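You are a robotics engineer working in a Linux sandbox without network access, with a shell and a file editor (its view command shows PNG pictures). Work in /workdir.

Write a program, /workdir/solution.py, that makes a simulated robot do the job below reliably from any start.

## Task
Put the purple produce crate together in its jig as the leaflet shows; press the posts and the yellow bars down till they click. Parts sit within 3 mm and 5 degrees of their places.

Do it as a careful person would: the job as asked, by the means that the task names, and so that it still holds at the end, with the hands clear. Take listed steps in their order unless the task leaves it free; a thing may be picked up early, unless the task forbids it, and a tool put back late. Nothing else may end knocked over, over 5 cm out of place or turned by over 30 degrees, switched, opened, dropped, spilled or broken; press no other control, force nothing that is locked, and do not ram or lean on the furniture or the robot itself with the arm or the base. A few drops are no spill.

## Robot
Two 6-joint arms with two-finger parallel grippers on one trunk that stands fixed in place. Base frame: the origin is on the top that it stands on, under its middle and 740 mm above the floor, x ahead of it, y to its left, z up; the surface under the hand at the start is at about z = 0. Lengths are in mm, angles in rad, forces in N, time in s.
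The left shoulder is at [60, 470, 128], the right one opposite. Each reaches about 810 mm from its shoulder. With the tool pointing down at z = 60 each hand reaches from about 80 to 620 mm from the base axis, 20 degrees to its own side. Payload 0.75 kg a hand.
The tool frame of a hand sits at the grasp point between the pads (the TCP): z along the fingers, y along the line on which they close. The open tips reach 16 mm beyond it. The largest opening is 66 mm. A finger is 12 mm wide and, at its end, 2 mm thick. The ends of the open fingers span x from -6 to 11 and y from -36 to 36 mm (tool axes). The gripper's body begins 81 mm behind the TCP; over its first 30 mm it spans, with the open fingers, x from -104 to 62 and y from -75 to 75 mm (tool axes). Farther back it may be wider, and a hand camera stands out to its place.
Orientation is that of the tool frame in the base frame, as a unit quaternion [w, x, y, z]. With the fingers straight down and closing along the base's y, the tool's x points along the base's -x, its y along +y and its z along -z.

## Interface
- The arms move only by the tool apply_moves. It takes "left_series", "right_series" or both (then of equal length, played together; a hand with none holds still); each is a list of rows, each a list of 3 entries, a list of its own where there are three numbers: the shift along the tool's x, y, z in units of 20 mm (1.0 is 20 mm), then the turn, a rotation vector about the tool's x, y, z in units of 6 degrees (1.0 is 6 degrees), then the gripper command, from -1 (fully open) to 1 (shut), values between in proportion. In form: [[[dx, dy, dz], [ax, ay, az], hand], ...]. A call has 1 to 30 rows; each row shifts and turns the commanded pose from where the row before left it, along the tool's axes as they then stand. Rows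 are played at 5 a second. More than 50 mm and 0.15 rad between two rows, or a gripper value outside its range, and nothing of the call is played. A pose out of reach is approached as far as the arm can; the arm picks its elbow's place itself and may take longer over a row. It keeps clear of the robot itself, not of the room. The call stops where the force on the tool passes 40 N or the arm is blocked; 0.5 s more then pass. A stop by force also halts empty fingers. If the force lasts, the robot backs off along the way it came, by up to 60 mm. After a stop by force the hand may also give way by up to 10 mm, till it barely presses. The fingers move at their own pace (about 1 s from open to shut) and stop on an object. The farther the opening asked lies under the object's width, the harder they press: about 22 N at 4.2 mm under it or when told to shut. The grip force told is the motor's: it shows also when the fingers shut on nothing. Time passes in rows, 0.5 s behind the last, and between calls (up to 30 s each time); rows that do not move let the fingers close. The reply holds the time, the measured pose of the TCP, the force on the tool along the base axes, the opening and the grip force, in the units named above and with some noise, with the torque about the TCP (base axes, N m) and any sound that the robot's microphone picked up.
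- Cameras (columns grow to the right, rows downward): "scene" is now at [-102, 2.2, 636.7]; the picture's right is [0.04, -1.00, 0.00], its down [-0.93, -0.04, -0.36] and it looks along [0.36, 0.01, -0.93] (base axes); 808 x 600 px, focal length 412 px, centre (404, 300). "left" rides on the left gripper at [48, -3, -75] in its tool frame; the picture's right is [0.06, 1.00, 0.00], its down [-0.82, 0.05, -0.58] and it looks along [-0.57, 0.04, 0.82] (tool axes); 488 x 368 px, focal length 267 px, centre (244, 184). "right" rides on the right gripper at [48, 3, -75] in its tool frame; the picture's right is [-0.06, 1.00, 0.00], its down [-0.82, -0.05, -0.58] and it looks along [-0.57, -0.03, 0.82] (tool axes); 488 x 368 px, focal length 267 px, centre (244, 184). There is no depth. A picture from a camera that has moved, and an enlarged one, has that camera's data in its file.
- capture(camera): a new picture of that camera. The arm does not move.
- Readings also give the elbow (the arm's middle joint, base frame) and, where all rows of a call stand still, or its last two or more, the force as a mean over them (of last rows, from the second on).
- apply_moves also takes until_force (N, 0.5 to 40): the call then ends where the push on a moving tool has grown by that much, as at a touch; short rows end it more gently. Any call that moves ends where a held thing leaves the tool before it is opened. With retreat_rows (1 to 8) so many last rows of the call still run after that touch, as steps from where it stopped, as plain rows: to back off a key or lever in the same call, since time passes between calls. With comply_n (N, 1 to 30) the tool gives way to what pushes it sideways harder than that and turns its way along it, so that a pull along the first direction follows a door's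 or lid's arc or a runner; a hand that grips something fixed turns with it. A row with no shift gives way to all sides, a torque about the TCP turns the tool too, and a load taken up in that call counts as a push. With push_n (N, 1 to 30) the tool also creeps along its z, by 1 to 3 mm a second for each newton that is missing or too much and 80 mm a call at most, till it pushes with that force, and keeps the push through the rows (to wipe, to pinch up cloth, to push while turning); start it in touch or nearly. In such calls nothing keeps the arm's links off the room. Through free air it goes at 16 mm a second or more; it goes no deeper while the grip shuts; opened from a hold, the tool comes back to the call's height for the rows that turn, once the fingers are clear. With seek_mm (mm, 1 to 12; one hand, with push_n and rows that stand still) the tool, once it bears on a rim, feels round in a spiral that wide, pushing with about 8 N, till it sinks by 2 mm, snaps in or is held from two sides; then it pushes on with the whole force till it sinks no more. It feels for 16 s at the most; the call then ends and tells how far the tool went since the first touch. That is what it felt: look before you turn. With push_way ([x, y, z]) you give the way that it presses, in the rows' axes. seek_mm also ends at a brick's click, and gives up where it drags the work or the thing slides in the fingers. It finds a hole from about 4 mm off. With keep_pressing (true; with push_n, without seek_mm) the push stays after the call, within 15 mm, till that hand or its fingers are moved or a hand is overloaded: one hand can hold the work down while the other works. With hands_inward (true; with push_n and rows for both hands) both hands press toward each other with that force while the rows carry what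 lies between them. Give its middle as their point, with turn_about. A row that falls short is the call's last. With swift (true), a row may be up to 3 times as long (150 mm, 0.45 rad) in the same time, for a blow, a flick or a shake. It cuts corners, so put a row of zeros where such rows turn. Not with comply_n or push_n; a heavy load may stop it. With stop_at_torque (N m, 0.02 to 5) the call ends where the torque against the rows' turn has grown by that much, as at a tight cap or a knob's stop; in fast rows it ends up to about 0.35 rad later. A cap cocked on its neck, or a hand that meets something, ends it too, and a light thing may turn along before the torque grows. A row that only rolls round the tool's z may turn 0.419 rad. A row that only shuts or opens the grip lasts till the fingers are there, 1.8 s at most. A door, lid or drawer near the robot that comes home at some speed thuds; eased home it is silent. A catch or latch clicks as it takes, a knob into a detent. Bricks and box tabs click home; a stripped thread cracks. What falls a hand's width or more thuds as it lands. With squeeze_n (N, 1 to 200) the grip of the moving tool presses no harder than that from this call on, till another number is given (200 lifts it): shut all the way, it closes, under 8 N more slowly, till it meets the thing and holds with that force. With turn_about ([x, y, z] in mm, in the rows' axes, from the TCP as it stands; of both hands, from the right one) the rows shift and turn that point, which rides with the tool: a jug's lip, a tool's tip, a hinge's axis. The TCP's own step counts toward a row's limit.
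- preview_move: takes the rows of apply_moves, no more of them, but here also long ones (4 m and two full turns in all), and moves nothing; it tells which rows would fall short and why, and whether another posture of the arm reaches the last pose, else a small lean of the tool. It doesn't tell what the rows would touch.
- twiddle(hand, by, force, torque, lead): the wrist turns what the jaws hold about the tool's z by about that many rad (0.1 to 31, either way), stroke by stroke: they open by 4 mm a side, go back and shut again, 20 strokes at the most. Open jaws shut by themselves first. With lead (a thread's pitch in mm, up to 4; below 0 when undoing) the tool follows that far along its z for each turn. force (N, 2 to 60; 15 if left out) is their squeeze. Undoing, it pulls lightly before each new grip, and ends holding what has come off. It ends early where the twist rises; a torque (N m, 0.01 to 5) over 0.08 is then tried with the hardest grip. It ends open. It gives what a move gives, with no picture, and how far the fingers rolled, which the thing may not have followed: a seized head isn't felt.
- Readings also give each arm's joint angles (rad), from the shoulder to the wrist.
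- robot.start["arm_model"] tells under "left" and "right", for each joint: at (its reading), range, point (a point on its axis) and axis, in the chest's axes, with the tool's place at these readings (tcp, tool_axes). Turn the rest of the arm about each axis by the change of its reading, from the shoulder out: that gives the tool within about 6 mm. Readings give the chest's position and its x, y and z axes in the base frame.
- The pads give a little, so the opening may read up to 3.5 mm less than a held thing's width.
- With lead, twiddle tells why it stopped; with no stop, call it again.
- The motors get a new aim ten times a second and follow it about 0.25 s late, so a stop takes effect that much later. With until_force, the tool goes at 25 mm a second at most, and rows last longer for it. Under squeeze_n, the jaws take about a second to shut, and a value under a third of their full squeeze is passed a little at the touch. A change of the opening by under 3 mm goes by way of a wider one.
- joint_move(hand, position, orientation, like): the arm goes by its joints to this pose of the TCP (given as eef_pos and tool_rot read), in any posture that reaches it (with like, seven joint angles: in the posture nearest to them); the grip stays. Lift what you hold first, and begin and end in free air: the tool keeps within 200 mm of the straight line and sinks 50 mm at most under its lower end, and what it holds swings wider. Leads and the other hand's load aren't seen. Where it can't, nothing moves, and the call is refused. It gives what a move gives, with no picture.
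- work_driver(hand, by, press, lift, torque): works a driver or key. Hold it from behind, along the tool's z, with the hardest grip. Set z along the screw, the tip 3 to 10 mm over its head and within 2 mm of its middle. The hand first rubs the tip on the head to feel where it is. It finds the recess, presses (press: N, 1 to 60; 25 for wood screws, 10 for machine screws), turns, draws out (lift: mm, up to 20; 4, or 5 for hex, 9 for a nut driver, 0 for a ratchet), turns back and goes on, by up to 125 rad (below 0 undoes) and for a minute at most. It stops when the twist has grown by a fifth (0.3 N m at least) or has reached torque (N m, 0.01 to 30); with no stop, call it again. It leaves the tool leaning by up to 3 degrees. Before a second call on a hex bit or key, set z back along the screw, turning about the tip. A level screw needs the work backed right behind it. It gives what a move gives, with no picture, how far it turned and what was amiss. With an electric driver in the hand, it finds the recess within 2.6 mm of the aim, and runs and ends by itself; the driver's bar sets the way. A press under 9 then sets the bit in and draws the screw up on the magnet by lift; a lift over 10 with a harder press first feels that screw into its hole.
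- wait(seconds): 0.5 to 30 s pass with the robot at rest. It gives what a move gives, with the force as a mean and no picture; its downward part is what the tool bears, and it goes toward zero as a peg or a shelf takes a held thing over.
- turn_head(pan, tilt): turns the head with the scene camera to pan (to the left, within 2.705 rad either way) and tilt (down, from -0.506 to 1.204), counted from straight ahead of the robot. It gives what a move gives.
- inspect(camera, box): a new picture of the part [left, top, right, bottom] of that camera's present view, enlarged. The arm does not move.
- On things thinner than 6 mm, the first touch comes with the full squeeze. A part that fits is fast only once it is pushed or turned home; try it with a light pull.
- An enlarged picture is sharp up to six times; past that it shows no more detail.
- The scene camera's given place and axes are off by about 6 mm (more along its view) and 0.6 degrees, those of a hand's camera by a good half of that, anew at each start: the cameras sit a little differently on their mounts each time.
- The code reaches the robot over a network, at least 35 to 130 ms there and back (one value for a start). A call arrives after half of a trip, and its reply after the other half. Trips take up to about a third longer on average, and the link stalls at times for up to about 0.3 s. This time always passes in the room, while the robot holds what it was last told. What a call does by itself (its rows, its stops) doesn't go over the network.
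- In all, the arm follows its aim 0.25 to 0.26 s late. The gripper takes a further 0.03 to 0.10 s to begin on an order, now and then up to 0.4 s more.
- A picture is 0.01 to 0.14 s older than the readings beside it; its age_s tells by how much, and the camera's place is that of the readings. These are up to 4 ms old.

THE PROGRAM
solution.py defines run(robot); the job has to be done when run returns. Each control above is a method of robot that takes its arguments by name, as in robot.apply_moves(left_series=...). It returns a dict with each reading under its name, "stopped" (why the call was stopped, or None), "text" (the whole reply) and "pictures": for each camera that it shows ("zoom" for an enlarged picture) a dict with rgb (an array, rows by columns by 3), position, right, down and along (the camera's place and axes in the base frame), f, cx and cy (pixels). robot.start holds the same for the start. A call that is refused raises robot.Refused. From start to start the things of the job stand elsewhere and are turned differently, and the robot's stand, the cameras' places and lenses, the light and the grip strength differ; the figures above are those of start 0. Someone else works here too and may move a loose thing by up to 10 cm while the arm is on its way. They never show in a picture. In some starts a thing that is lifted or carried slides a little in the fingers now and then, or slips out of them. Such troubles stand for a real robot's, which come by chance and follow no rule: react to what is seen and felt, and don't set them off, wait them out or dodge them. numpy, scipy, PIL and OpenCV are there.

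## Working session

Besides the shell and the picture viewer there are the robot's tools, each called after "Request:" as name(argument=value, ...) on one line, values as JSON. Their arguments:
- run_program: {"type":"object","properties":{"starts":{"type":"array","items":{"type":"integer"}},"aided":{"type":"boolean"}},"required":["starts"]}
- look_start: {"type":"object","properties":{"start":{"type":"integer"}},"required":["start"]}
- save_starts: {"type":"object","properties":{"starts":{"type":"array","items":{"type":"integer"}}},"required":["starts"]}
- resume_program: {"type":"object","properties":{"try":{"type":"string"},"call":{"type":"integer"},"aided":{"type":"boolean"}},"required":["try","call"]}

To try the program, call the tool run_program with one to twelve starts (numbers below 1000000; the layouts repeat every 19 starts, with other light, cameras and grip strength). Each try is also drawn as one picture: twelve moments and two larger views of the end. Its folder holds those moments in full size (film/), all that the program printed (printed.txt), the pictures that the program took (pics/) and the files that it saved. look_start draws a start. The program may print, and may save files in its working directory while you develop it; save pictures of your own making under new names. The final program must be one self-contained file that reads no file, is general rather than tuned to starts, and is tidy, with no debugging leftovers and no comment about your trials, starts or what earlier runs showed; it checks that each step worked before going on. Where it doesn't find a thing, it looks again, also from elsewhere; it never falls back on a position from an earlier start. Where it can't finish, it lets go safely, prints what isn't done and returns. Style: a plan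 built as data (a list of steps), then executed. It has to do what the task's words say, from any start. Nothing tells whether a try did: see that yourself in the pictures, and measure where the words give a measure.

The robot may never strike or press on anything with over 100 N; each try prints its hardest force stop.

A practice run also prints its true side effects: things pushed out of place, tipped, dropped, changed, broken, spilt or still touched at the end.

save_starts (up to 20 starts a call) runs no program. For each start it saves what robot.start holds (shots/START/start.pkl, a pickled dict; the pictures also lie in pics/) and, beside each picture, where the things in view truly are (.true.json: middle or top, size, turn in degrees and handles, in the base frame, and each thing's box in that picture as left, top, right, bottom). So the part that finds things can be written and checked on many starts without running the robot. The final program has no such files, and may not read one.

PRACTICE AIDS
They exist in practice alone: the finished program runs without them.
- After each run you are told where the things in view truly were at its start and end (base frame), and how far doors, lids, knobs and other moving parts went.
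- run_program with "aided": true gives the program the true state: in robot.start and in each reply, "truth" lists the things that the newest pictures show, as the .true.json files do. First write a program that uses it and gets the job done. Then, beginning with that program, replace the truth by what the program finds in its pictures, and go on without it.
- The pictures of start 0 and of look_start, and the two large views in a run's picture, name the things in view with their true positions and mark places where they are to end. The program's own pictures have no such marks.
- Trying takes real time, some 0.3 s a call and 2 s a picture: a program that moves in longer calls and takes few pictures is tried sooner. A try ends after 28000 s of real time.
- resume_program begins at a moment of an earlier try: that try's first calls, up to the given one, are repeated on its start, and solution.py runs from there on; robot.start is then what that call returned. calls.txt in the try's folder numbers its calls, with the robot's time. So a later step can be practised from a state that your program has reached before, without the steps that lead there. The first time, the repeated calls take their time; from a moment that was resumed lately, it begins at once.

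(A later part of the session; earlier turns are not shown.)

```bash
cd /workdir; cat src/e_eyes.py
```

```text
# ---------------------------------------------------------------- looking

FLOOR_PLAY = spread((0.7, 0.7, 0.01), (0.01, 0.01, 0.3))
SURE = 0.6  # a match at which the search for a stray part ends

# The outcome of a fit: all poses, the covariance of each hand that looked, and how well each thing matches.
Finding = namedtuple("Finding", "poses doubts match")


class Bench:
    """The robot, its cameras and what is known of the things on the table."""

    def __init__(self, robot):
        self.robot = robot
        self.arms = {}
        self.arms.update({side: Arm(robot, side, self.arms) for side in ("left", "right")})
        self.lens = {name: View(picture) for name, picture in robot.start["pictures"].items()}
        self.scene_error = np.eye(4)
        self.poses = {"scene": self.lens["scene"].told}
        self.stocked = set(KIT)  # still in their holders or, the bars, as they were laid out
        self.haunts = {name: [] for name in KIT}  # the places that each part was taken from or carried to
        self.placed = {}  # each part of the crate with its pose on the floor
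        self.before = None  # the latest picture of the table with all parts accounted for

    def view(self, camera, points=None, margin=8):
        """A new picture, enlarged about these points if any are given."""
        if points is None:
            return View(self.robot.capture(camera=camera)["pictures"][camera])
        lens = self.lens[camera]
        eye = self.poses["scene"] if camera == "scene" else self.arms[camera].tool @ self.arms[camera].mount
        at = lens.pixels(carry(inv(eye), points))
        low, high = at.min(0) - margin, at.max(0) + margin
        size = lens.size * np.clip(((high - low) / lens.size).max(), 1 / 6, 1)
        low = np.clip((low + high - size) / 2, 0, lens.size - size)
        box = [int(round(v)) for v in np.r_[low, low + size]]
        return View(self.robot.inspect(camera=camera, box=box)["pictures"]["zoom"])

    def close_up(self, name, camera="scene", margin=8):
        return self.view(camera, carry(self.poses[name], shape_of(name).corners()), margin)

    def state(self):
        """All poses, with those of the hands, their cameras and what they hold brought up to date."""
        for side, arm in self.arms.items():
            self.poses[side] = arm.tool
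            self.poses[side + " camera"] = arm.tool @ arm.mount
            self.poses[side + " forearm"] = arm.forearm()
            if arm.load:
                self.poses[arm.load] = arm.tool @ arm.hold
        self.poses.update({name: self.poses["floor"] @ place for name, place in self.placed.items()})
        return dict(self.poses)

    def sight(self, view, camera, name, weight=1.0):
        cover = [(shape_of(other), other) for other in [*KIT, "floor", "block", "stand"] if other != name and other in self.poses]
        for side, arm in self.arms.items():
            cover += [((fingers_shape if side == camera else hand_shape)(arm.opening), side), (FOREARM, side + " forearm")]
        return Sight(view, camera if camera == "scene" else camera + " camera", shape_of(name), name, cover, weight)

    # -- the floor and the hands

    def find_floor(self):
        """Finds the crate's floor, and from it where the scene camera truly is."""
        whole = self.view("scene")
        poses = dict(self.state(), floor=shift(200, 0, FLOOR_TOP))
        sights = [self.sight(whole, "scene", "floor")]
        trials = around(poses["floor"], (0, 100, 4), (1, 120, 4), (5, 16 * DEG, 2 * DEG))
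        fits = [fit(dict(poses, floor=t), ["floor"], sights, [(None, "floor", t, spread(8, 1))], (6, 4, 3))[0]
                for t in hunt(sights, poses, "floor", trials)]
        poses = max(fits, key=sights[0].match)
        halves = [carry(poses["floor"], [(x, y, 0) for x in (-110, 110) for y in ys]) for ys in ((-155, 0), (0, 155))]
        sights = [self.sight(self.view("scene", half), "scene", "floor") for half in halves]
        poses = fit(poses, ["floor"], sights, reaches=(8, 4))[0]
        ties = [(None, "floor", level(poses["floor"], FLOOR_TOP), spread((50, 50, 0.01), (0.001, 0.001, 20))),
                (None, "scene", whole.told, spread(6, 0.6))]
        poses = fit(poses, ["floor", "scene"], sights, ties, (8, 4, 3, 3))[0]
        if min(s.match(poses) for s in sights) < 0.55:
            return False
        self.poses.update(floor=poses["floor"], scene=poses["scene"])
        self.scene_error = inv(whole.told) @ poses["scene"]
        return True

    def find_fingers(self, arm):
        """Finds where the hand's camera sits, from the fingertips in its picture."""
        view = self.view(arm.side, carry(arm.tool, [(0, -45, 20), (0, 45, 20), (15, 0, -10)]))
        sights = [Sight(view, "eye", fingers_shape(arm.opening), "tool", solid=False)]
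        poses, ties = dict(tool=np.eye(4), eye=arm.mount), [(None, "eye", arm.mount, spread(4, 0.35))]
        trials = around(arm.mount, (0, 9, 1), (1, 9, 1), (2, 12, 1.5))
        poses = max((fit(dict(poses, eye=t), ["eye"], sights, ties, (12, 8, 4, 3))[0]
                     for t in hunt(sights, poses, "eye", trials, 5)), key=sights[0].match)
        note('find_fingers', arm.side, sights[0].match(poses), six(inv(arm.mount) @ poses["eye"])); show(sights, poses, 'fingers')
        if sights[0].match(poses) < 0.55:
            return False
        arm.mount = poses["eye"]
        return True

    def find_hand(self, arm, view):
        """Finds the hand from its picture of the crate, knowing little beforehand."""
        eye, poses, doubt = arm.side + " camera", self.state(), arm.uncertainty()
        crate = joined([self.sight(view, arm.side, name) for name in ["floor", *self.placed]], poses, "floor")
        if len(crate.edges) < 40:
            return False
        sights = [Sight(view, eye, crate, "floor", solid=False)]
        wide = np.clip(3 * np.sqrt(np.diag(doubt))[3:], 1.5 * DEG, 10 * DEG)
        step = wide.max() / 12
        wrist = around(arm.tool @ shift(z=-200), (3, wide[0], step), (4, wide[1], step), (5, wide[2], 2 * step))
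        ties = [(arm.side, eye, arm.mount, RIGID), (None, arm.side, arm.tool, np.linalg.inv(doubt))]
        fits = [fit({**poses, eye: t, arm.side: t @ inv(arm.mount)}, [arm.side, eye], sights, ties, (10, 6, 4, 3))
                for t in [poses[eye]] + hunt(sights, poses, eye, wrist @ shift(z=200) @ arm.mount, 5, 3)]
        poses, covariance = max(fits, key=lambda f: sights[0].match(f[0]))
        note('find_hand', arm.side, [sights[0].match(f[0]) for f in fits], six(inv(arm.tool) @ poses[arm.side]))
        if sights[0].match(poses) < 0.5:
            return False
        arm.learn(poses[arm.side], covariance[:6, :6])
        return True

    def crate(self):
        """What there is of the crate, with how far each part may be from where it was."""
        return {"floor": FLOOR_PLAY, **{name: spread(0.3, 0.2) for name in self.placed}}

    def observe(self, things, views, reaches=(12, 6, 4, 3), fair=True):
        """Fits the hands that took these pictures, what they hold and the things named.

        `things` tells for each how well it is known; `views` has a picture by camera."""
        poses, free, ties, names = self.state(), [], [], list(things)
        for arm in (self.arms[side] for side in views if side in self.arms):
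            free += [arm.side, arm.side + " camera"]
            ties += [(None, arm.side, arm.tool, np.linalg.inv(arm.uncertainty())), (arm.side, arm.side + " camera", arm.mount, RIGID)]
            if arm.load:
                names.append(arm.load)
                ties.append((arm.side, arm.load, arm.hold, spread((2, 0.4, 2), (1.5, 3, 1.5))))
        ties += [("floor", name, self.placed[name], known) if name in self.placed else (None, name, poses[name], known)
                 for name, known in things.items()]
        sights = [self.sight(view, camera, name) for camera, view in views.items() for name in names]
        poses, covariance = fit(poses, free + names, sights, ties, reaches)
        doubts = {name: covariance[6 * i:6 * i + 6, 6 * i:6 * i + 6] for i, name in enumerate(free) if name in self.arms}
        global LAST; LAST = sights  # DEV
        return Finding(poses, doubts, matches(sights, poses, fair))

    def accept(self, finding):
        show(LAST, finding.poses, 'ok')  # DEV
        for side, doubt in finding.doubts.items():
            arm = self.arms[side]
            arm.learn(finding.poses[side], doubt)
            if arm.load:
                arm.hold = inv(finding.poses[side]) @ finding.poses[arm.load]
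        self.poses.update(finding.poses)

    def search_hold(self, arm, views, poses, swings):
        """Searches for where a part may have slid or swung to in the fingers.  Returns the best hold and its match."""
        name, tool = arm.load, poses[arm.side]
        sights = [self.sight(view, camera, name) for camera, view in views.items()]
        fall = tool[:3, :3].T @ -Z + 0.1 * Z
        pinch = tool @ shift(z=5) @ turn(y=np.arctan2(fall[0], fall[2]))
        slides = around(shift(z=18), (0, 6, 2), (2, 30, 1.5), (4, 15 * DEG, 1.5 * DEG))
        fits = []
        for swing in swings:
            swung = turn(y=swing * DEG) @ inv(pinch) @ poses[name]
            for start in hunt(sights, {**poses, name: pinch @ swung}, name, pinch @ slides @ swung, 5, 3):
                fits.append(fit({**poses, name: start}, [name], sights, [(None, name, start, spread(2, 2))], (8, 5, 3))[0])
        match, found = max(((matches(sights, found)[name], found) for found in fits), key=lambda item: item[0])
        return inv(tool) @ found[name], match

    # -- the loose parts

    def refine(self, names, view, ties):
        """Fits parts to a picture of the scene camera.  Returns the poses and the matches."""
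        sights = [self.sight(view, "scene", name) for name in names]
        poses = fit(self.state(), names, sights, [(None, name, self.poses[name], ties) for name in names], (10, 6, 4, 3))[0]
        return poses, matches(sights, poses)

    def find_holder(self, holder, names, whole):
        """Finds the block of posts or the stand of walls.  Returns how well each of its parts matches."""
        corners = np.vstack([carry(KIT[name][2], shape_of(name).corners()) for name in names])
        if holder in self.poses:
            view = self.view("scene", carry(self.poses[holder], corners), 14)
            poses, match = self.refine(names, view, spread((1, 1, 0.2), (1, 0.5, 1)))
            note('stock', match)
            if min(match.values()) > 0.6 and all(np.linalg.norm(offset(self.poses[n], poses[n])[:3]) < 3 for n in names):
                self.poses.update({name: poses[name] for name in names})
                return match
        colour, height, reach = ("wood", 15, 36) if holder == "block" else ("purple", 60, 48)
        camera, known = self.poses["scene"], dict(self.poses)
        patches = blobs(whole, camera, colour, height, 700, 29)
        patches.sort(key=lambda p: abs(p[:, 1].mean() - known.get(holder, shift(y=-280 if holder == "block" else 280))[1, 3]))
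        inner = {"post": lattice((-9, 9), (-9, 9), (35, 70, 105)), "long wall": lattice(np.linspace(-104, 104, 7), [0], (40, 70, 92)),
                 "short wall": lattice(np.linspace(-64, 64, 5), [0], (40, 70, 92))}
        points = np.vstack([carry(KIT[name][2], inner[kind_of(name)]) for name in names])
        middle = shift(*-np.mean([KIT[name][2][:2, 3] for name in names], 0)) if holder == "stand" else np.eye(4)
        for patch in patches[:3]:
            centre = shift(*(patch[:, :2].min(0) + patch[:, :2].max(0)) / 2)
            trials = around(centre, (0, reach, 3), (1, reach, 3), (5, np.pi, 3 * DEG)) @ middle
            shares = coloured(whole, camera, trials, points, colour_of(names[0]))
            if holder == "block":
                shares += 0.5 * coloured(whole, camera, trials, lattice((-46, 0, 46), (-46, 0, 46), [12]), "wood")
            else:
                beyond = [carry(KIT[name][2], (end * (shape_of(name).boxes[0, 1, 0] + 6), 0, 90)) for name in names for end in (1, -1)]
                shares -= 0.3 * coloured(whole, camera, trials, beyond, "purple")
                shares += 0.1 * coloured(whole, camera, trials, lattice((-50, 0, 50), (-78, -44, 0, 44, 78), [30]), "wood")
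            best = trials[np.argsort(-shares)[:1500]]
            view = self.view("scene", carry(best[0], corners), 14)
            starts = distinct(best, lambda t: np.vstack([(t @ KIT[name][2])[:3, 3] for name in names]), 4)
            results = [self.fit_holder(holder, names, start, lean, view)
                       for start in starts for lean in ((0,) if holder == "block" else (3.3 * DEG, -3.3 * DEG))]
            poses, match = max(results, key=lambda result: sum(result[1].values()))
            note('find_holder', holder, [np.mean(list(r[1].values())) for r in results], match, six(poses[holder]))
            self.poses = dict(known)
            if np.mean(list(match.values())) > 0.5 and not any(self.overlaps(name, poses[name], self.placed) for name in names):
                self.poses.update({name: poses[name] for name in [holder, *names]})
                return match
        return dict.fromkeys(names, 0.0)

    def fit_holder(self, holder, names, start, lean, view):
        places = {name: KIT[name][2] @ shift(z=11) @ turn(x=lean) @ shift(z=-11) for name in names}
        self.poses.update({name: start @ place for name, place in places.items()}, **{holder: start})
        poses = self.state()
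        sights = [self.sight(view, "scene", name) for name in names]
        whole = Sight(view, "scene", joined(sights, poses, holder), holder, solid=False)
        start = hunt([whole], poses, holder, around(start, (0, 7 if holder == "block" else 14, 1), (1, 7, 1), (5, 6 * DEG, DEG)), 4, 1)[0]
        poses.update({name: start @ place for name, place in places.items()}, **{holder: start})
        ties = [(None, holder, start, spread((10, 10, 0.2), (0.05, 0.05, 10)))]
        poses = fit(poses, [holder, *names], sights, ties + [(holder, n, places[n], spread(0.2, 0.2)) for n in names], (8, 5))[0]
        slack = spread((1, 1, 0.2), (1, 1, 2)) if holder == "block" else spread((6, 1, 0.2), (1.5, 0.2, 0.5))
        poses = fit(poses, [holder, *names], sights, ties + [(holder, n, places[n], slack) for n in names], (6, 4, 3))[0]
        for name, sight in zip(names, sights):
            if holder == "stand" and sight.match(poses) < 0.7:  # a wall may have slid or tipped over in its slot
                trials = around(poses[holder] @ KIT[name][2] @ shift(z=11), (0, 24, 1.5), (1, 7.5, 1.5), (3, 9 * DEG, 1.5 * DEG))
                fits = [fit({**poses, name: t}, [name], [sight], [(None, name, t, slack)], (6, 4, 3))[0]
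                        for t in hunt([sight], poses, name, trials @ shift(z=-11), 4, 2)]
                poses = max([poses, *fits], key=sight.match)
        return poses, matches(sights, poses)

    def find_bars(self, names, whole):
        """Finds the bars that lie on the table, and returns how well each matches."""
        match = dict.fromkeys(names, 0.0)
        for name in names:
            self.poses.pop(name, None)
        for patch in blobs(whole, self.poses["scene"], "yellow", BAR_THICKNESS, 2500):
            (x, y), (a, b), angle = cv2.minAreaRect(np.float32(patch[:, :2]))
            name = next((name for name in names if name not in self.poses), None)
            if name and 140 < max(a, b) < 205 and min(a, b) < 50:
                self.poses[name] = shift(x, y) @ turn(z=(angle + 90 * (b > a)) * DEG)
                view = self.close_up(name)
                self.poses[name] = hunt([self.sight(view, "scene", name)], self.state(), name,
                                        around(self.poses[name], (0, 20, 1), (1, 6, 1), (5, 3 * DEG, 0.5 * DEG)), 5, 1)[0]
                poses, found = self.refine([name], view, spread((5, 5, 0.05), (0.05, 0.05, 5)))
                note('find_bar', found[name], six(poses[name]))
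                del self.poses[name]
                if found[name] > 0.5:
                    self.poses[name], match[name] = poses[name], found[name]
        return match

    def take_stock(self, holder):
        """Finds the parts that should be in a holder (None for the bars); one that is not there counts as lost."""
        names, whole = [name for name in KIT if name in self.stocked and KIT[name][1] == holder], self.view("scene")
        if names:
            match = self.find_holder(holder, names, whole) if holder else self.find_bars(names, whole)
            self.stocked -= {name for name in names if match[name] < 0.4}
            if not self.stocked.issuperset(names): note('NOT IN STOCK', match)  # DEV
        if self.stocked.issuperset(names) and all(name in self.poses for name in KIT):
            self.before = whole

    def overlaps(self, name, place, others):
        """Whether a good share of a part at this pose would be inside the ground or inside these other parts."""
        low, high = shape_of(name).corners()[[0, -1]]
        core = carry(place, lattice(np.linspace(low[0], high[0], 9)[1:-1], (-1.5, 1.5), np.linspace(low[2], high[2], 9)[1:-1]))
        solids = [(GROUND, self.poses["floor"])] + [(shape_of(other), self.poses[other]) for other in others if other != name]
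        return np.any([shape.holds(carry(inv(at), core)) for shape, at in solids], 0).mean() > 0.2

    def clue(self, camera, colour):
        view, poses = self.view(camera), self.state()
        things = [(shape_of(name), poses[name], colour_of(name)) for name in [*KIT, "floor", "block", "stand"] if name in poses]
        things += [((fingers_shape if side == camera else hand_shape)(arm.opening), arm.tool, "black") for side, arm in self.arms.items()]
        if camera == "scene":
            return Clue(view, poses["scene"], colour, things, self.before)
        self.find_hand(self.arms[camera], view)
        return Clue(view, self.state()[camera + " camera"], colour, things)

    def at_rest(self, name, rough):
        """A rough pose of a part put flat on the crate's floor or on the table, along the scene camera's line of sight."""
        shape, eye = shape_of(name), self.poses["scene"][:3, 3]
        up = max((sign * axis for axis in rough[:3, :3].T for sign in (1, -1)), key=lambda axis: axis[2])
        flat = turn(*np.cross(up, Z) / np.sinc(np.arccos(min(up[2], 1)) / np.pi)) @ pose(axes=rough[:3, :3]) @ shift(*-shape.middle())
        height, ray = -carry(flat, shape.corners())[:, 2].min(), carry(rough, shape.middle()) - eye
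        on_floor, on_table = (eye + ray * (ground + height - eye[2]) / ray[2] for ground in (FLOOR_TOP, 0))
        return pose(on_floor if np.all(np.abs(carry(inv(self.poses["floor"]), on_floor)[:2]) < (95, 135)) else on_table) @ flat

    def fit_stray(self, name, starts):
        """Tries these poses of a part against close pictures of all three cameras.  Returns the best match and its pose."""
        self.poses[name] = starts[0]
        views = {camera: self.close_up(name, camera, 20) for camera in self.lens}
        sights = [self.sight(view, camera, name) for camera, view in views.items()]
        poses, middle, results = self.state(), shape_of(name).middle(), []
        del self.poses[name]

        def search(start, *spans, yaw=0):
            centre = pose(carry(start, middle))
            start = centre @ turn(z=yaw * DEG) @ inv(centre) @ start
            start = hunt(sights, {**poses, name: start}, name, around(centre, *spans) @ inv(centre) @ start, 7, 1)[0]
            found = fit({**poses, name: start}, [name], sights, [(None, name, start, spread(8, 8))], (16, 12, 8, 5, 3))[0]
            possible = not self.overlaps(name, found[name], self.poses.keys() & KIT.keys())
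            results.append((possible * matches(sights, found, least=40)[name], found[name]))
            return start

        for start in starts:
            flat = self.at_rest(name, start)
            for yaw in (0, 30, -30) if kind_of(name) == "post" and abs(flat[2, 2]) > 0.5 else (0,):
                search(flat, (0, 18, 1.5), (1, 18, 1.5), (5, 15 * DEG, 2.5 * DEG), yaw=yaw)
            for first, reach, step in ((0, 9, 1.5), (3, 14 * DEG, 2 * DEG), (0, 6, 1.5)):
                start = search(start, *[(first + axis, reach, step) for axis in range(3)])
        best = max(results, key=lambda result: result[0])
        note('fit_stray', name, sorted([r[0] for r in results])[::-4], best[0], six(best[1] @ shift(*middle))); show(sights, {**poses, name: best[1]}, 'stray')
        return best

    def find_stray(self, name, clues):
        """Finds a part however it lies: where the clues point, or else at a place it came from or was bound for."""
        shape, best = shape_of(name), (0.0, None)
        flips = [turn(x=k * np.pi / 2) @ shift(*-shape.middle()) for k in range(0, 4, 1 if kind_of(name) == "bar" else 2)]
        starts = [outline @ flip for outline in fit_outline(clues, shape) for flip in flips]
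        for o in starts[::len(flips)]: note('  ', six(o @ shift(*shape.middle())))  # DEV
        starts += self.haunts[name][-2:]
        while starts and best[0] < SURE:
            near = [np.linalg.norm(carry(start, shape.middle()) - carry(starts[0], shape.middle())) < 60 for start in starts]
            best = max(best, self.fit_stray(name, [start for start, close in zip(starts, near) if close]), key=lambda result: result[0])
            starts = [start for start, close in zip(starts, near) if not close]
        return best

    def find_loose(self, name):
        """Finds a part that has been put down, dropped or moved; if need be the hands go and look from above."""
        if name in self.poses:
            known = spread((3, 3, 0.1), (0.1, 0.1, 5)) if lean_of(self.poses[name]) < 2 * DEG else spread(1, 1)
            poses, match = self.refine([name], self.close_up(name), known)
            note('rested', name, match, six(inv(self.poses[name]) @ poses[name]))
            if match[name] > 0.55:
                self.poses[name] = poses[name]
                return True
            self.haunts[name].append(self.poses.pop(name))
        for arm in self.arms.values():
            arm.fingers(66)
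        clues = [self.clue(camera, colour_of(name)) for camera in self.lens]
        best = self.find_stray(name, clues)
        for x, y, yaw in ((200, 60, 90), (60, 260, 45), (260, 330, 90)):
            for arm in self.arms.values():
                if best[0] < SURE:
                    arm.travel(shift(x, y * arm.sign, 250) @ turn(z=-arm.sign * yaw * DEG) @ DOWN @ turn(y=15 * DEG))
                    best = max(best, self.find_stray(name, [*clues, self.clue(arm.side, colour_of(name))]), key=lambda result: result[0])
                    arm.park()
        if best[0] > 0.45:
            self.poses[name] = best[1]
        return name in self.poses

    def locate(self, kind):
        """The parts of this kind that can be taken next, freshly found.  One that has strayed comes first."""
        names = [name for name in KIT if kind_of(name) == kind and name not in self.placed]
        if self.stocked.issuperset(names):
            self.take_stock(KIT[names[0]][1])
        for name in sorted(set(names) - self.stocked, key=lambda name: (name in self.poses, name)):
            if self.find_loose(name):
                return [name]
        names = [name for name in names if name in self.stocked and name in self.poses]
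        if not names:
            raise Trouble(f"no {kind} is to be seen")
        return names
```

```bash
cd /workdir; cat src/f_grasps.py src/g_skills.py
```

```text
# ---------------------------------------------------------------- grasps

# A way to hold a part: the tool's pose in the part's frame, the width between the pads, the
# opening on the way there, a cost, and by how much the fingertips are to bear on the part.
Grasp = namedtuple("Grasp", "hand width opening cost press", defaults=[0.0, 0.0])

WIDTH = {"post": 24, "long wall": 10, "short wall": 10, "bar": 28}
FOOT_RADIUS = 112.0  # an arm's foot reaches out this far above the table
PASSING, RESTING = 6.0, 6.0  # the cost of handing a part over, and of putting it down for a new grasp


@cache
def grasps(kind):
    """The grasps from above, by which a part can be fitted.  A tilt leans the
    hand away from its camera's side, so that the camera looks more steeply down."""
    if kind == "post":
        ways = [(0, height, tilt, (height - 60) / 7) for height in (60, 74, 86) for tilt in (0, 15, -15)]
    else:
        far = 45 if kind == "short wall" else 60
        ways = [(along, 2.5 + abs(tilt) / 15 if kind == "bar" else WALL_HEIGHT - 25 * np.cos(tilt * DEG), tilt, (along / 25) ** 2)
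                for along in range(-far, far + 1, 15) for tilt in (0, 8, -8, 16, -16, 26, -26, 36, 45)]
    return [Grasp(shift(along, 0, height) @ turn(y=tilt * DEG) @ DOWN @ shift(z=-16), WIDTH[kind], WIDTH[kind] + 19, cost + (tilt / 30) ** 2)
            for along, height, tilt, cost in ways]


@cache
def pinches(kind):
    """Grasps from all sides, for a part that has fallen or is badly held."""
    shape, found = SHAPES[kind], []
    half, skin = shape.boxes[0, 1, 0], shape.skin(3)

    def add(point, across, along, width, cost, press=0.0):
        hand = pose(point, np.column_stack([np.cross(across, along), across, along])) @ shift(z=-16)
        lever = np.linalg.norm(np.cross(point - shape.middle(), across))
        if hand_shape(width + 1.5).distance(carry(inv(hand), skin)) > -0.3:
            found.append(Grasp(hand, width, width + 14, cost + (lever / 45) ** 2, press))

    if kind == "post":
        spots = [((0, 0, z), Y, 24) for z in range(18, 100, 14)]
    elif kind == "bar":
        spots = [((x, 0, 6), Y, 28) for x in range(-75, 76, 25)]
        spots += [((x, 0, width / 2), s * Z, width) for x, width in ((0, 20), (30, 20), (-30, 20), (58, 12), (-58, 12)) for s in (1, -1)]
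    else:
        places = np.linspace(22 - half, half - 22, int(half / 30) * 2 + 1)
        spots = [((x, 0, z), Y, width) for x in places for z, width in ((85, 10), (10, 4))]
        spots += [((s * (half - 10), 0, z), Y, 4) for s in (1, -1) for z in (35, 58)]
        for x in places:  # a wall that lies flat offers only the sides of its rail
            for s in (1, -1):
                add(np.array((x, 2, 85)), s * Z, -Y, 18, 3, 2.5)
    for point, across, width in spots:
        for angle in range(0, 360, 15):
            along = rot(across * angle * DEG) @ X
            for depth in (8, 3):
                add(point + depth * along, across, along, width, (depth < 8) + 2 * (width < 10))
    return found


def likenesses(kind):
    """The turns that leave a part looking the same."""
    return [turn(z=k * np.pi / 2) for k in range(0, 4, 1 if kind == "post" else 2)]


def tilt_of(grasp):
    """How far the hand leans from above the part; a half turn if the pads are not on its sides."""
    return lean_of(grasp.hand @ DOWN) if abs(grasp.hand[2, 1]) < 0.2 else np.pi


def firm(kind, grasp):
    """Whether a part that is held so can be steered and pressed into its place."""
    x, y, z = carry(grasp.hand, (0, 0, 16))
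    low, high, far, tilt = {"post": (35, 97, 14, 22), "bar": (-1, 9, 66, 50), "long wall": (45, 88, 85, 50), "short wall": (45, 88, 52, 50)}[kind]
    return grasp.width > WIDTH[kind] - 4 and low < z < high and np.hypot(x, y) < far and tilt_of(grasp) < tilt * DEG


def partners(kind, held, options):
    """Those grasps that a second hand can take while one holds the part, the cheapest first,
    each with the turn of the part for which it is meant."""
    holder = hand_shape(held.opening)
    for grasp in sorted(options, key=lambda option: option.cost):
        for like in likenesses(kind):
            beside = inv(held.hand) @ like @ grasp.hand
            if 35 * DEG < lean_of(beside) < 150 * DEG:
                gap = min(holder.distance(carry(beside @ shift(z=-back), hand_skin(grasp.opening))) for back in (0, 40))
                if gap > 12:
                    yield grasp._replace(cost=grasp.cost + (max(28 - gap, 0) / 10) ** 2), like


def standoff(kind, grasp, way):
    """How far the hand must draw back this way (part's frame) for its fingertips to be clear of the part."""
    return np.clip(((SHAPES[kind].corners() - carry(grasp.hand, (0, 0, 16))) @ way).max(), 30, 65) + 22


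class Planner(Bench):
    """Weighs grasps against each other, for reach and for room."""

    def gap(self, points, name):
        """The least gap between these points and all things but the one named."""
        x, y, z = points.T
        gaps = [np.min(np.hypot(x + 0.157 * z, y) - np.where(z < 25, 45, 28)),  # the camera's pole
                np.min((345 + 0.72 * z - x) * 0.81 + 1000 * (z > 275))]  # the leaflet
        for arm in self.arms.values():
            foot = arm.chain.points[0]
            gaps.append(np.min(np.maximum(np.hypot(x - foot[0], y - foot[1]) - np.where(z < 105, FOOT_RADIUS, 50), z - 168)))
        gaps += [shape_of(other).distance(carry(inv(self.poses[other]), points))
                 for other in [*KIT, "block", "stand"] if other in self.poses and other != name]
        return min(gaps)

    def crowding(self, name, tool, opening):
        """How bad it is for an open hand to be at this pose.  Only the fingertips may come close to the ground."""
        skin = hand_skin(opening)
        points = carry(tool, skin)
        gap = self.gap(points, name)
        ground = GROUND.distance(carry(inv(self.poses["floor"]), points - np.clip((10 - skin[:, 2:]) / 8, 0, 12) * Z))
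        return (max(12 - gap, 0) / 5) ** 2 + 3 * max(4 - gap, 0) + 4 * max(-ground, 0)

    def cost(self, arm, name, part, grasp):
        """How bad it is to hold a part so at this pose, and at carrying height over it."""
        tool = part @ grasp.hand
        if lean_of(tool @ DOWN) > 68 * DEG:
            return np.inf
        strain = max(arm.strain(tool), arm.strain(lifted(name, part) @ grasp.hand))
        return strain if strain == np.inf else strain + self.crowding(name, tool, grasp.opening)

    def best_turn(self, arm, name, part, grasp, watched=False):
        """The cheapest of a part's like poses, with its cost.  Where the scene camera
        is to watch, the hand's bulky side had better point away from it."""
        options = [part @ like for like in likenesses(kind_of(name))]
        costs = [self.cost(arm, name, p, grasp) + watched * 0.5 * (1 + (p @ grasp.hand)[0, 0]) for p in options]
        return options[int(np.argmin(costs))], min(costs)

    def relay(self, kind):
        """Where both hands reach a part: a post on the floor, a bar across the long walls."""
        y = np.clip(-self.poses["floor"][1, 3], -50, 50)
        return shift(-SOCKET_X, y) if kind == "post" else shift(0, y, WALL_HEIGHT)

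    def fitting(self, arm, name, grasp, place):
        """The cost of fitting a part that is held so.  Each arm keeps to its own side and the middle."""
        if arm.sign * place[1, 3] < -50 or not firm(kind_of(name), grasp):
            return np.inf
        return self.best_turn(arm, name, self.poses["floor"] @ place, grasp)[1]

    def resting(self, arm, name, grasp):
        """The cost of putting down a part that is held so, for a new grasp."""
        if "wall" in name or tilt_of(grasp) > 50 * DEG:
            return np.inf
        return RESTING + self.best_turn(arm, name, self.poses["floor"] @ self.relay(kind_of(name)), grasp)[1]

    def meeting(self, giver, name, held, hand, least):
        """The cost and the part's pose at which two hands best meet on it, both leaning inward."""
        up, across = -held[:3, 2] - hand[:3, 2], giver.sign * (hand[:3, 2] - held[:3, 2])
        up, across = up / np.linalg.norm(up), across / np.linalg.norm(across)
        between = inv(pose((held + hand)[:3, 3] / 2, np.column_stack([np.cross(across, up), across, up])))
        points = np.vstack([shape_of(name).corners(), carry(held, hand_skin(30)), carry(hand, hand_skin(30))])
        turns = lattice((0, 20, -20), (0, 30, -30), (0, 30, -30, 60, -60))
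        best = None
        for cost, (x, y, z) in sorted(zip(np.sum((turns / (25, 35, 55)) ** 2, 1), map(tuple, turns * DEG))):
            if cost >= least:
                break
            part = shift(215) @ turn(z=z) @ turn(x=x) @ turn(y=y) @ between
            part = shift(z=CARRY[kind_of(name)] - carry(part, points)[:, 2].min()) @ part
            for arm, tool in ((giver, held), (giver.other, hand), (giver.other, hand @ shift(z=-80))):
                cost += arm.strain(part @ tool) / (1 if arm is giver else 2) if cost < least else 0
            if cost < least and self.gap(carry(part, points), name) > 15:
                least, best = cost, part
        return (np.inf if best is None else least), best

    def passing(self, giver, name, held, place, least=60.0):
        """The best way to hand a part over: the cost, the other hand's grasp, the turn of the part
        for which that is meant, and the part's pose meanwhile."""
        kind, taker, best = kind_of(name), giver.other, (np.inf, None, None, None)
        for options, extra in ((grasps, PASSING), (pinches, 4 * PASSING)):
            for grasp, like in partners(kind, held, [g for g in options(kind) if g.cost + extra < least] if extra < least else []):
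                if grasp.cost + extra >= least + 3:
                    break
                onward = min(self.fitting(taker, name, grasp, place), self.resting(taker, name, grasp))
                if onward > 2 * PASSING and grasp.cost + extra + 2 * PASSING < least:
                    following = next(partners(kind, grasp, grasps(kind)), None)
                    onward = min(onward, 2 * PASSING + following[0].cost) if following else onward
                cost = grasp.cost + extra + onward
                if cost < least:
                    effort, part = self.meeting(giver, name, held.hand, like @ grasp.hand, least - cost)
                    if part is not None:
                        least, best = cost + effort, (cost + effort, grasp, like, part)
        return best

    def best_way(self, names, place):
        """The part, the arm and the grasp with which to begin on a place."""
        self.state()
        least, best, takings = 150.0, None, []
        for name in names:
            kind = kind_of(name)
            options = [(grasp.cost, grasp) for grasp in grasps(kind)] if lean_of(self.poses[name]) < 12 * DEG else []
            if name not in self.stocked:
                options += [(grasp.cost + 4 * bool(options), grasp) for grasp in pinches(kind)]
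            takings += [(cost, name, arm, grasp) for cost, grasp in options for arm in self.arms.values()]
        indirect = []
        for cost, name, arm, grasp in sorted(takings, key=lambda taking: taking[0]):
            if cost < least:
                cost += self.best_turn(arm, name, self.poses[name], grasp)[1]
            if cost < least:
                indirect.append((cost - grasp.cost / 2, name, arm, grasp))
                cost += min(self.fitting(arm, name, grasp, place), self.resting(arm, name, grasp))
            if cost < least:
                least, best = cost, (name, arm, grasp)
        for cost, name, arm, grasp in sorted(indirect, key=lambda taking: taking[0])[:60]:
            if cost + PASSING + 1 < least:
                cost += self.passing(arm, name, grasp, place, min(least - cost, 4 * PASSING))[0]
                if cost < least:
                    least, best = cost, (name, arm, grasp)
        if best is None:
            raise Trouble(f"no hand can take {names[0]} where it is")
        note('best_way', best[0], best[1].side, least, six(best[2].hand @ shift(z=16) @ DOWN), best[2].width)
        return best


# ---------------------------------------------------------------- handling

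# What the cameras are to show of a part on its way down.
WATCHED = {"post": lattice((-30, 30), (-30, 30), (-10, 40)),
           "long wall": lattice((-128, 128), (-12, 12), (-40, WALL_HEIGHT)),
           "short wall": lattice((-88, 88), (-12, 12), (-40, WALL_HEIGHT)),
           "bar": lattice((-95, 95), (-16, 16), (-40, 20))}


class Handler(Planner):
    """Takes parts up, carries them, hands them over and puts them down."""

    # -- taking

    def aim_at(self, arm, name, reach):
        """Looks at a part with the hand's camera and puts the hand's pose right."""
        if name in self.stocked:
            names = [n for n in self.stocked if KIT[n][1] == KIT[name][1]] if KIT[name][1] else [name]
            things = {n: spread((0.7, 0.7, 0.3), (0.7, 0.7, 1)) for n in names}
        else:
            things = {name: spread(1, 1)}
        found = self.observe(things, {arm.side: self.view(arm.side)}, (reach, 8, 5, 3), fair=False)
        note('aim_at', name, found.match, 'tool', six(inv(arm.tool) @ found.poses[arm.side]), 'part', six(inv(self.poses[name]) @ found.poses[name]))
        if found.match[name] < (0.45 if name in self.stocked else 0.33):
            show(LAST, found.poses, 'bad')  # DEV
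            raise Trouble(f"{name} is not where it was")
        self.accept(found)

    def clasp(self, arm, name, grasp, part):
        """Shuts the fingers on a part that is at this pose."""
        arm.fingers(0)
        note('clasp', name, arm.opening, 'miss', six(inv(part @ grasp.hand) @ arm.tool))
        if not max(grasp.width - 4.5, EMPTY) < arm.opening < grasp.width + 2:
            raise Trouble(f"the {arm.side} fingers missed {name}")
        arm.load, arm.hold, arm.heard = name, inv(arm.tool) @ part, ""
        arm.hold[1, 3] -= carry(arm.hold, carry(grasp.hand, (0, 0, 10)))[1]

    def grip(self, arm, name, grasp):
        """Comes down over a part, the fingers sliding along its sides, and shuts them on it."""
        self.poses[name] = part = self.best_turn(arm, name, self.poses[name], grasp)[0]
        across = grasp.hand[:3, 1]
        up = -grasp.hand[:3, 2] if grasp.press else part[2, :3] - across * (part[2, :3] @ across)
        up /= np.linalg.norm(up)
        hover = standoff(kind_of(name), grasp, up)

        def over(height):
            return self.poses[name] @ pose(height * up) @ grasp.hand

        arm.open_to(grasp.opening)
        arm.travel(arm.clear(over(hover), CLEAR + 19))
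        arm.go(over(hover), pace=15)
        self.aim_at(arm, name, 18)
        rest = 2 * grasp.press
        arm.glide(over(hover - 14))
        arm.glide(over(rest + 2), pace=6)
        self.aim_at(arm, name, 14)
        if np.linalg.norm(offset(over(rest), arm.tool)[:3]) > 1.8:
            arm.settle(over(rest), 1.2, 3)
        if grasp.press:
            arm.glide(over(-grasp.press), pace=2, free=False)
        self.clasp(arm, name, grasp, self.poses[name])
        self.stocked.discard(name)
        self.haunts[name].append(self.poses[name])

    def way_out(self, arm, part):
        """A pose for a low part from which it can rise without catching under the arm's foot or on another part."""
        name, foot = arm.load, arm.chain.points[0]
        skin, middle = shape_of(name).skin(12), carry(part, shape_of(name).middle())

        def distance(trial):
            return np.linalg.norm(carry(trial, skin)[:, :2] - foot[:2], axis=1).min()

        length = part[:3, 2 if kind_of(name) == "post" else 0]
        length = length * np.sign((middle - foot) @ length)
        away, pitch, room, farthest = pose(middle) @ turn(z=np.arctan2(length[1], length[0])), np.eye(4), 6, np.inf
        if distance(part) < FOOT_RADIUS + 8:
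            steps, room, farthest = lattice(range(0, 85, 4), (0, -10, 10, -20, 20, -40, 40), (0, -10, 10)), 12, FOOT_RADIUS + 16
            pitch = shift(-89) @ turn(y=-9 * DEG) @ shift(89) if kind_of(name) == "bar" else pitch
        elif lean_of(part) > 12 * DEG and self.gap(carry(part, skin), name) < room:
            steps = lattice(range(-8, 9, 4), range(-8, 9, 4), range(-15, 16, 5))
        else:
            return part
        trials = [(away @ shift(x, y) @ turn(z=yaw * DEG) @ pitch @ inv(away) @ part, abs(x) + 2 * abs(y) + 2 * abs(yaw)) for x, y, yaw in steps]
        trials = [(trial, cost + 10 * max(room - self.gap(carry(trial, skin), name), 0))
                  for trial, cost in trials if FOOT_RADIUS + 8 < distance(trial) < farthest]
        return min(trials, key=lambda item: item[1])[0] if trials else part

    def take(self, arm, name, grasp):
        """Grips a part and lifts it clear."""
        slotted = kind_of(name) != "bar" and lean_of(self.poses[name]) < 12 * DEG
        self.grip(arm, name, grasp)
        part = shift(z=28 if slotted else 6) @ arm.tool @ arm.hold
        out = self.way_out(arm, part)
        note('way_out', six(inv(part) @ out))
        if slotted or out is not part:
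            arm.glide(part @ inv(arm.hold))
        if out is not part:
            arm.glide(out @ inv(arm.hold))
        arm.go(shift(z=40) @ out @ inv(arm.hold), lifted(name, out) @ inv(arm.hold), pace=15, high=True)

    # -- carrying

    def measure(self, arm, points, margin=10, meeting=False):
        """Finds how the held part stands to the crate, or at a meeting to the other
        hand.  The other cameras look at these points of the part."""
        name, other = arm.load, arm.other
        points = carry(arm.tool @ arm.hold, points)
        points = np.vstack([points + margin * way for way in (X, -X, Y, -Y, Z, -Z)])
        views = {arm.side: self.view(arm.side), "scene": self.view("scene", points),
                 other.side: self.view(other.side, np.vstack([points, carry(self.poses["floor"], FLOOR.corners())]))}
        if not self.find_hand(other, views[other.side]) and not meeting:
            del views[other.side]
        found = self.observe(self.crate(), views)
        if found.match["floor"] < 0.5 and self.find_hand(arm, views[arm.side]):
            found = self.observe(self.crate(), views)
        first, was = found.match[name], arm.hold  # DEV
        for swings in ((0,), (30, -30, 60, -60, 90, -90)):
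            hold, match = self.search_hold(arm, views, found.poses, swings)
            if match > max(found.match[name] + 0.06, 0.5):
                note('SLID', name, found.match[name], match, six(inv(arm.hold) @ hold))
                arm.hold = hold
                found = self.observe(self.crate(), views)
            if found.match[name] > 0.55:
                break
        note('measure', name, [first, match, found.match[name], found.match['floor']], 'hold', six(inv(was) @ inv(found.poses[arm.side]) @ found.poses[name]), 'tool', six(inv(arm.tool) @ found.poses[arm.side]))
        if found.match[name] < 0.45 or (found.match["floor"] < 0.45 and not meeting):
            show(LAST, found.poses, 'bad')  # DEV
            raise Trouble(f"{name} is not seen in the hand")
        self.accept(found)

    def held(self, arm):
        """The grasp that a hand has on its load now."""
        width = round(arm.opening) + 1
        return Grasp(inv(arm.hold), width, width + 16)

    def tool_for(self, arm, place):
        return self.poses["floor"] @ place @ inv(arm.hold)

    def miss(self, arm, place):
        return offset(self.poses["floor"] @ place, arm.tool @ arm.hold)

    def bring(self, arm, place):
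        """Carries the held part over its place.  Returns that place, turned the handiest way."""
        floor, name = self.poses["floor"], arm.load
        part = self.best_turn(arm, name, floor @ place, self.held(arm), watched=True)[0]
        self.haunts[name].append(part)
        arm.travel(lifted(name, part) @ inv(arm.hold))
        self.measure(arm, shape_of(name).corners(), 45)
        return inv(floor) @ part

    def let_go(self, arm, wider=19):
        """Opens the fingers and draws the hand up and away."""
        self.poses[arm.load], arm.load = arm.tool @ arm.hold, None
        arm.fingers(arm.opening + wider)
        arm.glide(shift(z=30) @ arm.tool, pace=6, strict=False)
        arm.rise(CLEAR + 24)
        arm.park()

    def set_down(self, arm):
        """Stands a post, or lays a bar, where either hand can take it anew."""
        name = arm.load
        place = self.bring(arm, self.relay(kind_of(name)))
        arm.go(self.tool_for(arm, place @ shift(z=20)), pace=18)
        self.measure(arm, WATCHED[kind_of(name)])
        arm.settle(self.tool_for(arm, place @ shift(z=7)), 1.5, 2, arm.hold[:3, 3])
        arm.glide(self.tool_for(arm, place @ shift(z=-1.5)), pace=2, free=False)
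        note('set down', six(nudge(np.eye(4), self.miss(arm, place))))
        self.let_go(arm, 29)
        self.poses[name] = level(self.poses[name], FLOOR_TOP + place[2, 3])

    def hand_over(self, giver, place):
        """Passes a part from hand to hand above the crate, for a grasp that is good for this place."""
        name, taker = giver.load, giver.other
        corners = shape_of(name).corners()
        for _ in range(3):
            hold = giver.hold
            cost, grasp, like, part = self.passing(giver, name, self.held(giver), place)
            if grasp is None:
                raise Trouble(f"the {taker.side} hand has no way to take {name} over")
            note('passing', cost, six(like @ grasp.hand @ shift(z=16) @ DOWN), 'at', six(part))
            giver.travel(part @ inv(hold))
            self.measure(giver, corners, 35, meeting=True)
            if np.linalg.norm(offset(hold, giver.hold) * (1, 1, 1, 80, 80, 80)) < 10:
                break

        def before(distance):
            return giver.tool @ giver.hold @ like @ grasp.hand @ shift(z=-distance)

        back = standoff(kind_of(name), grasp, -grasp.hand[:3, 2])
        taker.open_to(grasp.opening)
        taker.travel(shift(y=40 * taker.sign) @ before(back + 15))
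        taker.go(before(back), pace=12)
        for distance in (back - 12, 0):
            self.measure(giver, corners, meeting=True)
            taker.glide(before(distance))
        self.clasp(taker, name, grasp, giver.tool @ giver.hold @ like)
        giver.load = None
        giver.fingers(giver.opening + 18)
        giver.glide(giver.tool @ shift(z=-60), pace=6)
        giver.park()

    def put_away(self, arm):
        """Sets a part that cannot be fitted down on the freest bit of the table."""
        tool, name = arm.tool, arm.load
        points = np.vstack([carry(arm.hold, shape_of(name).skin(12)), hand_skin(66)])
        spots = [arm.clear(pose((x, y * arm.sign, -200), tool[:3, :3]), 1) for x, y, _ in lattice(range(20, 340, 40), range(180, 520, 40), [0])]
        spots = [spot for spot in spots if max(arm.strain(spot), arm.strain(arm.clear(spot, CLEAR + 24))) < 20]
        if spots:
            spot = max(spots, key=lambda spot: self.gap(carry(spot, points), name))
            arm.travel(arm.clear(spot, CLEAR + 24))
            arm.go(shift(z=20) @ spot, pace=15)
            arm.glide(spot, pace=2, free=False, strict=False)
            self.let_go(arm)
```

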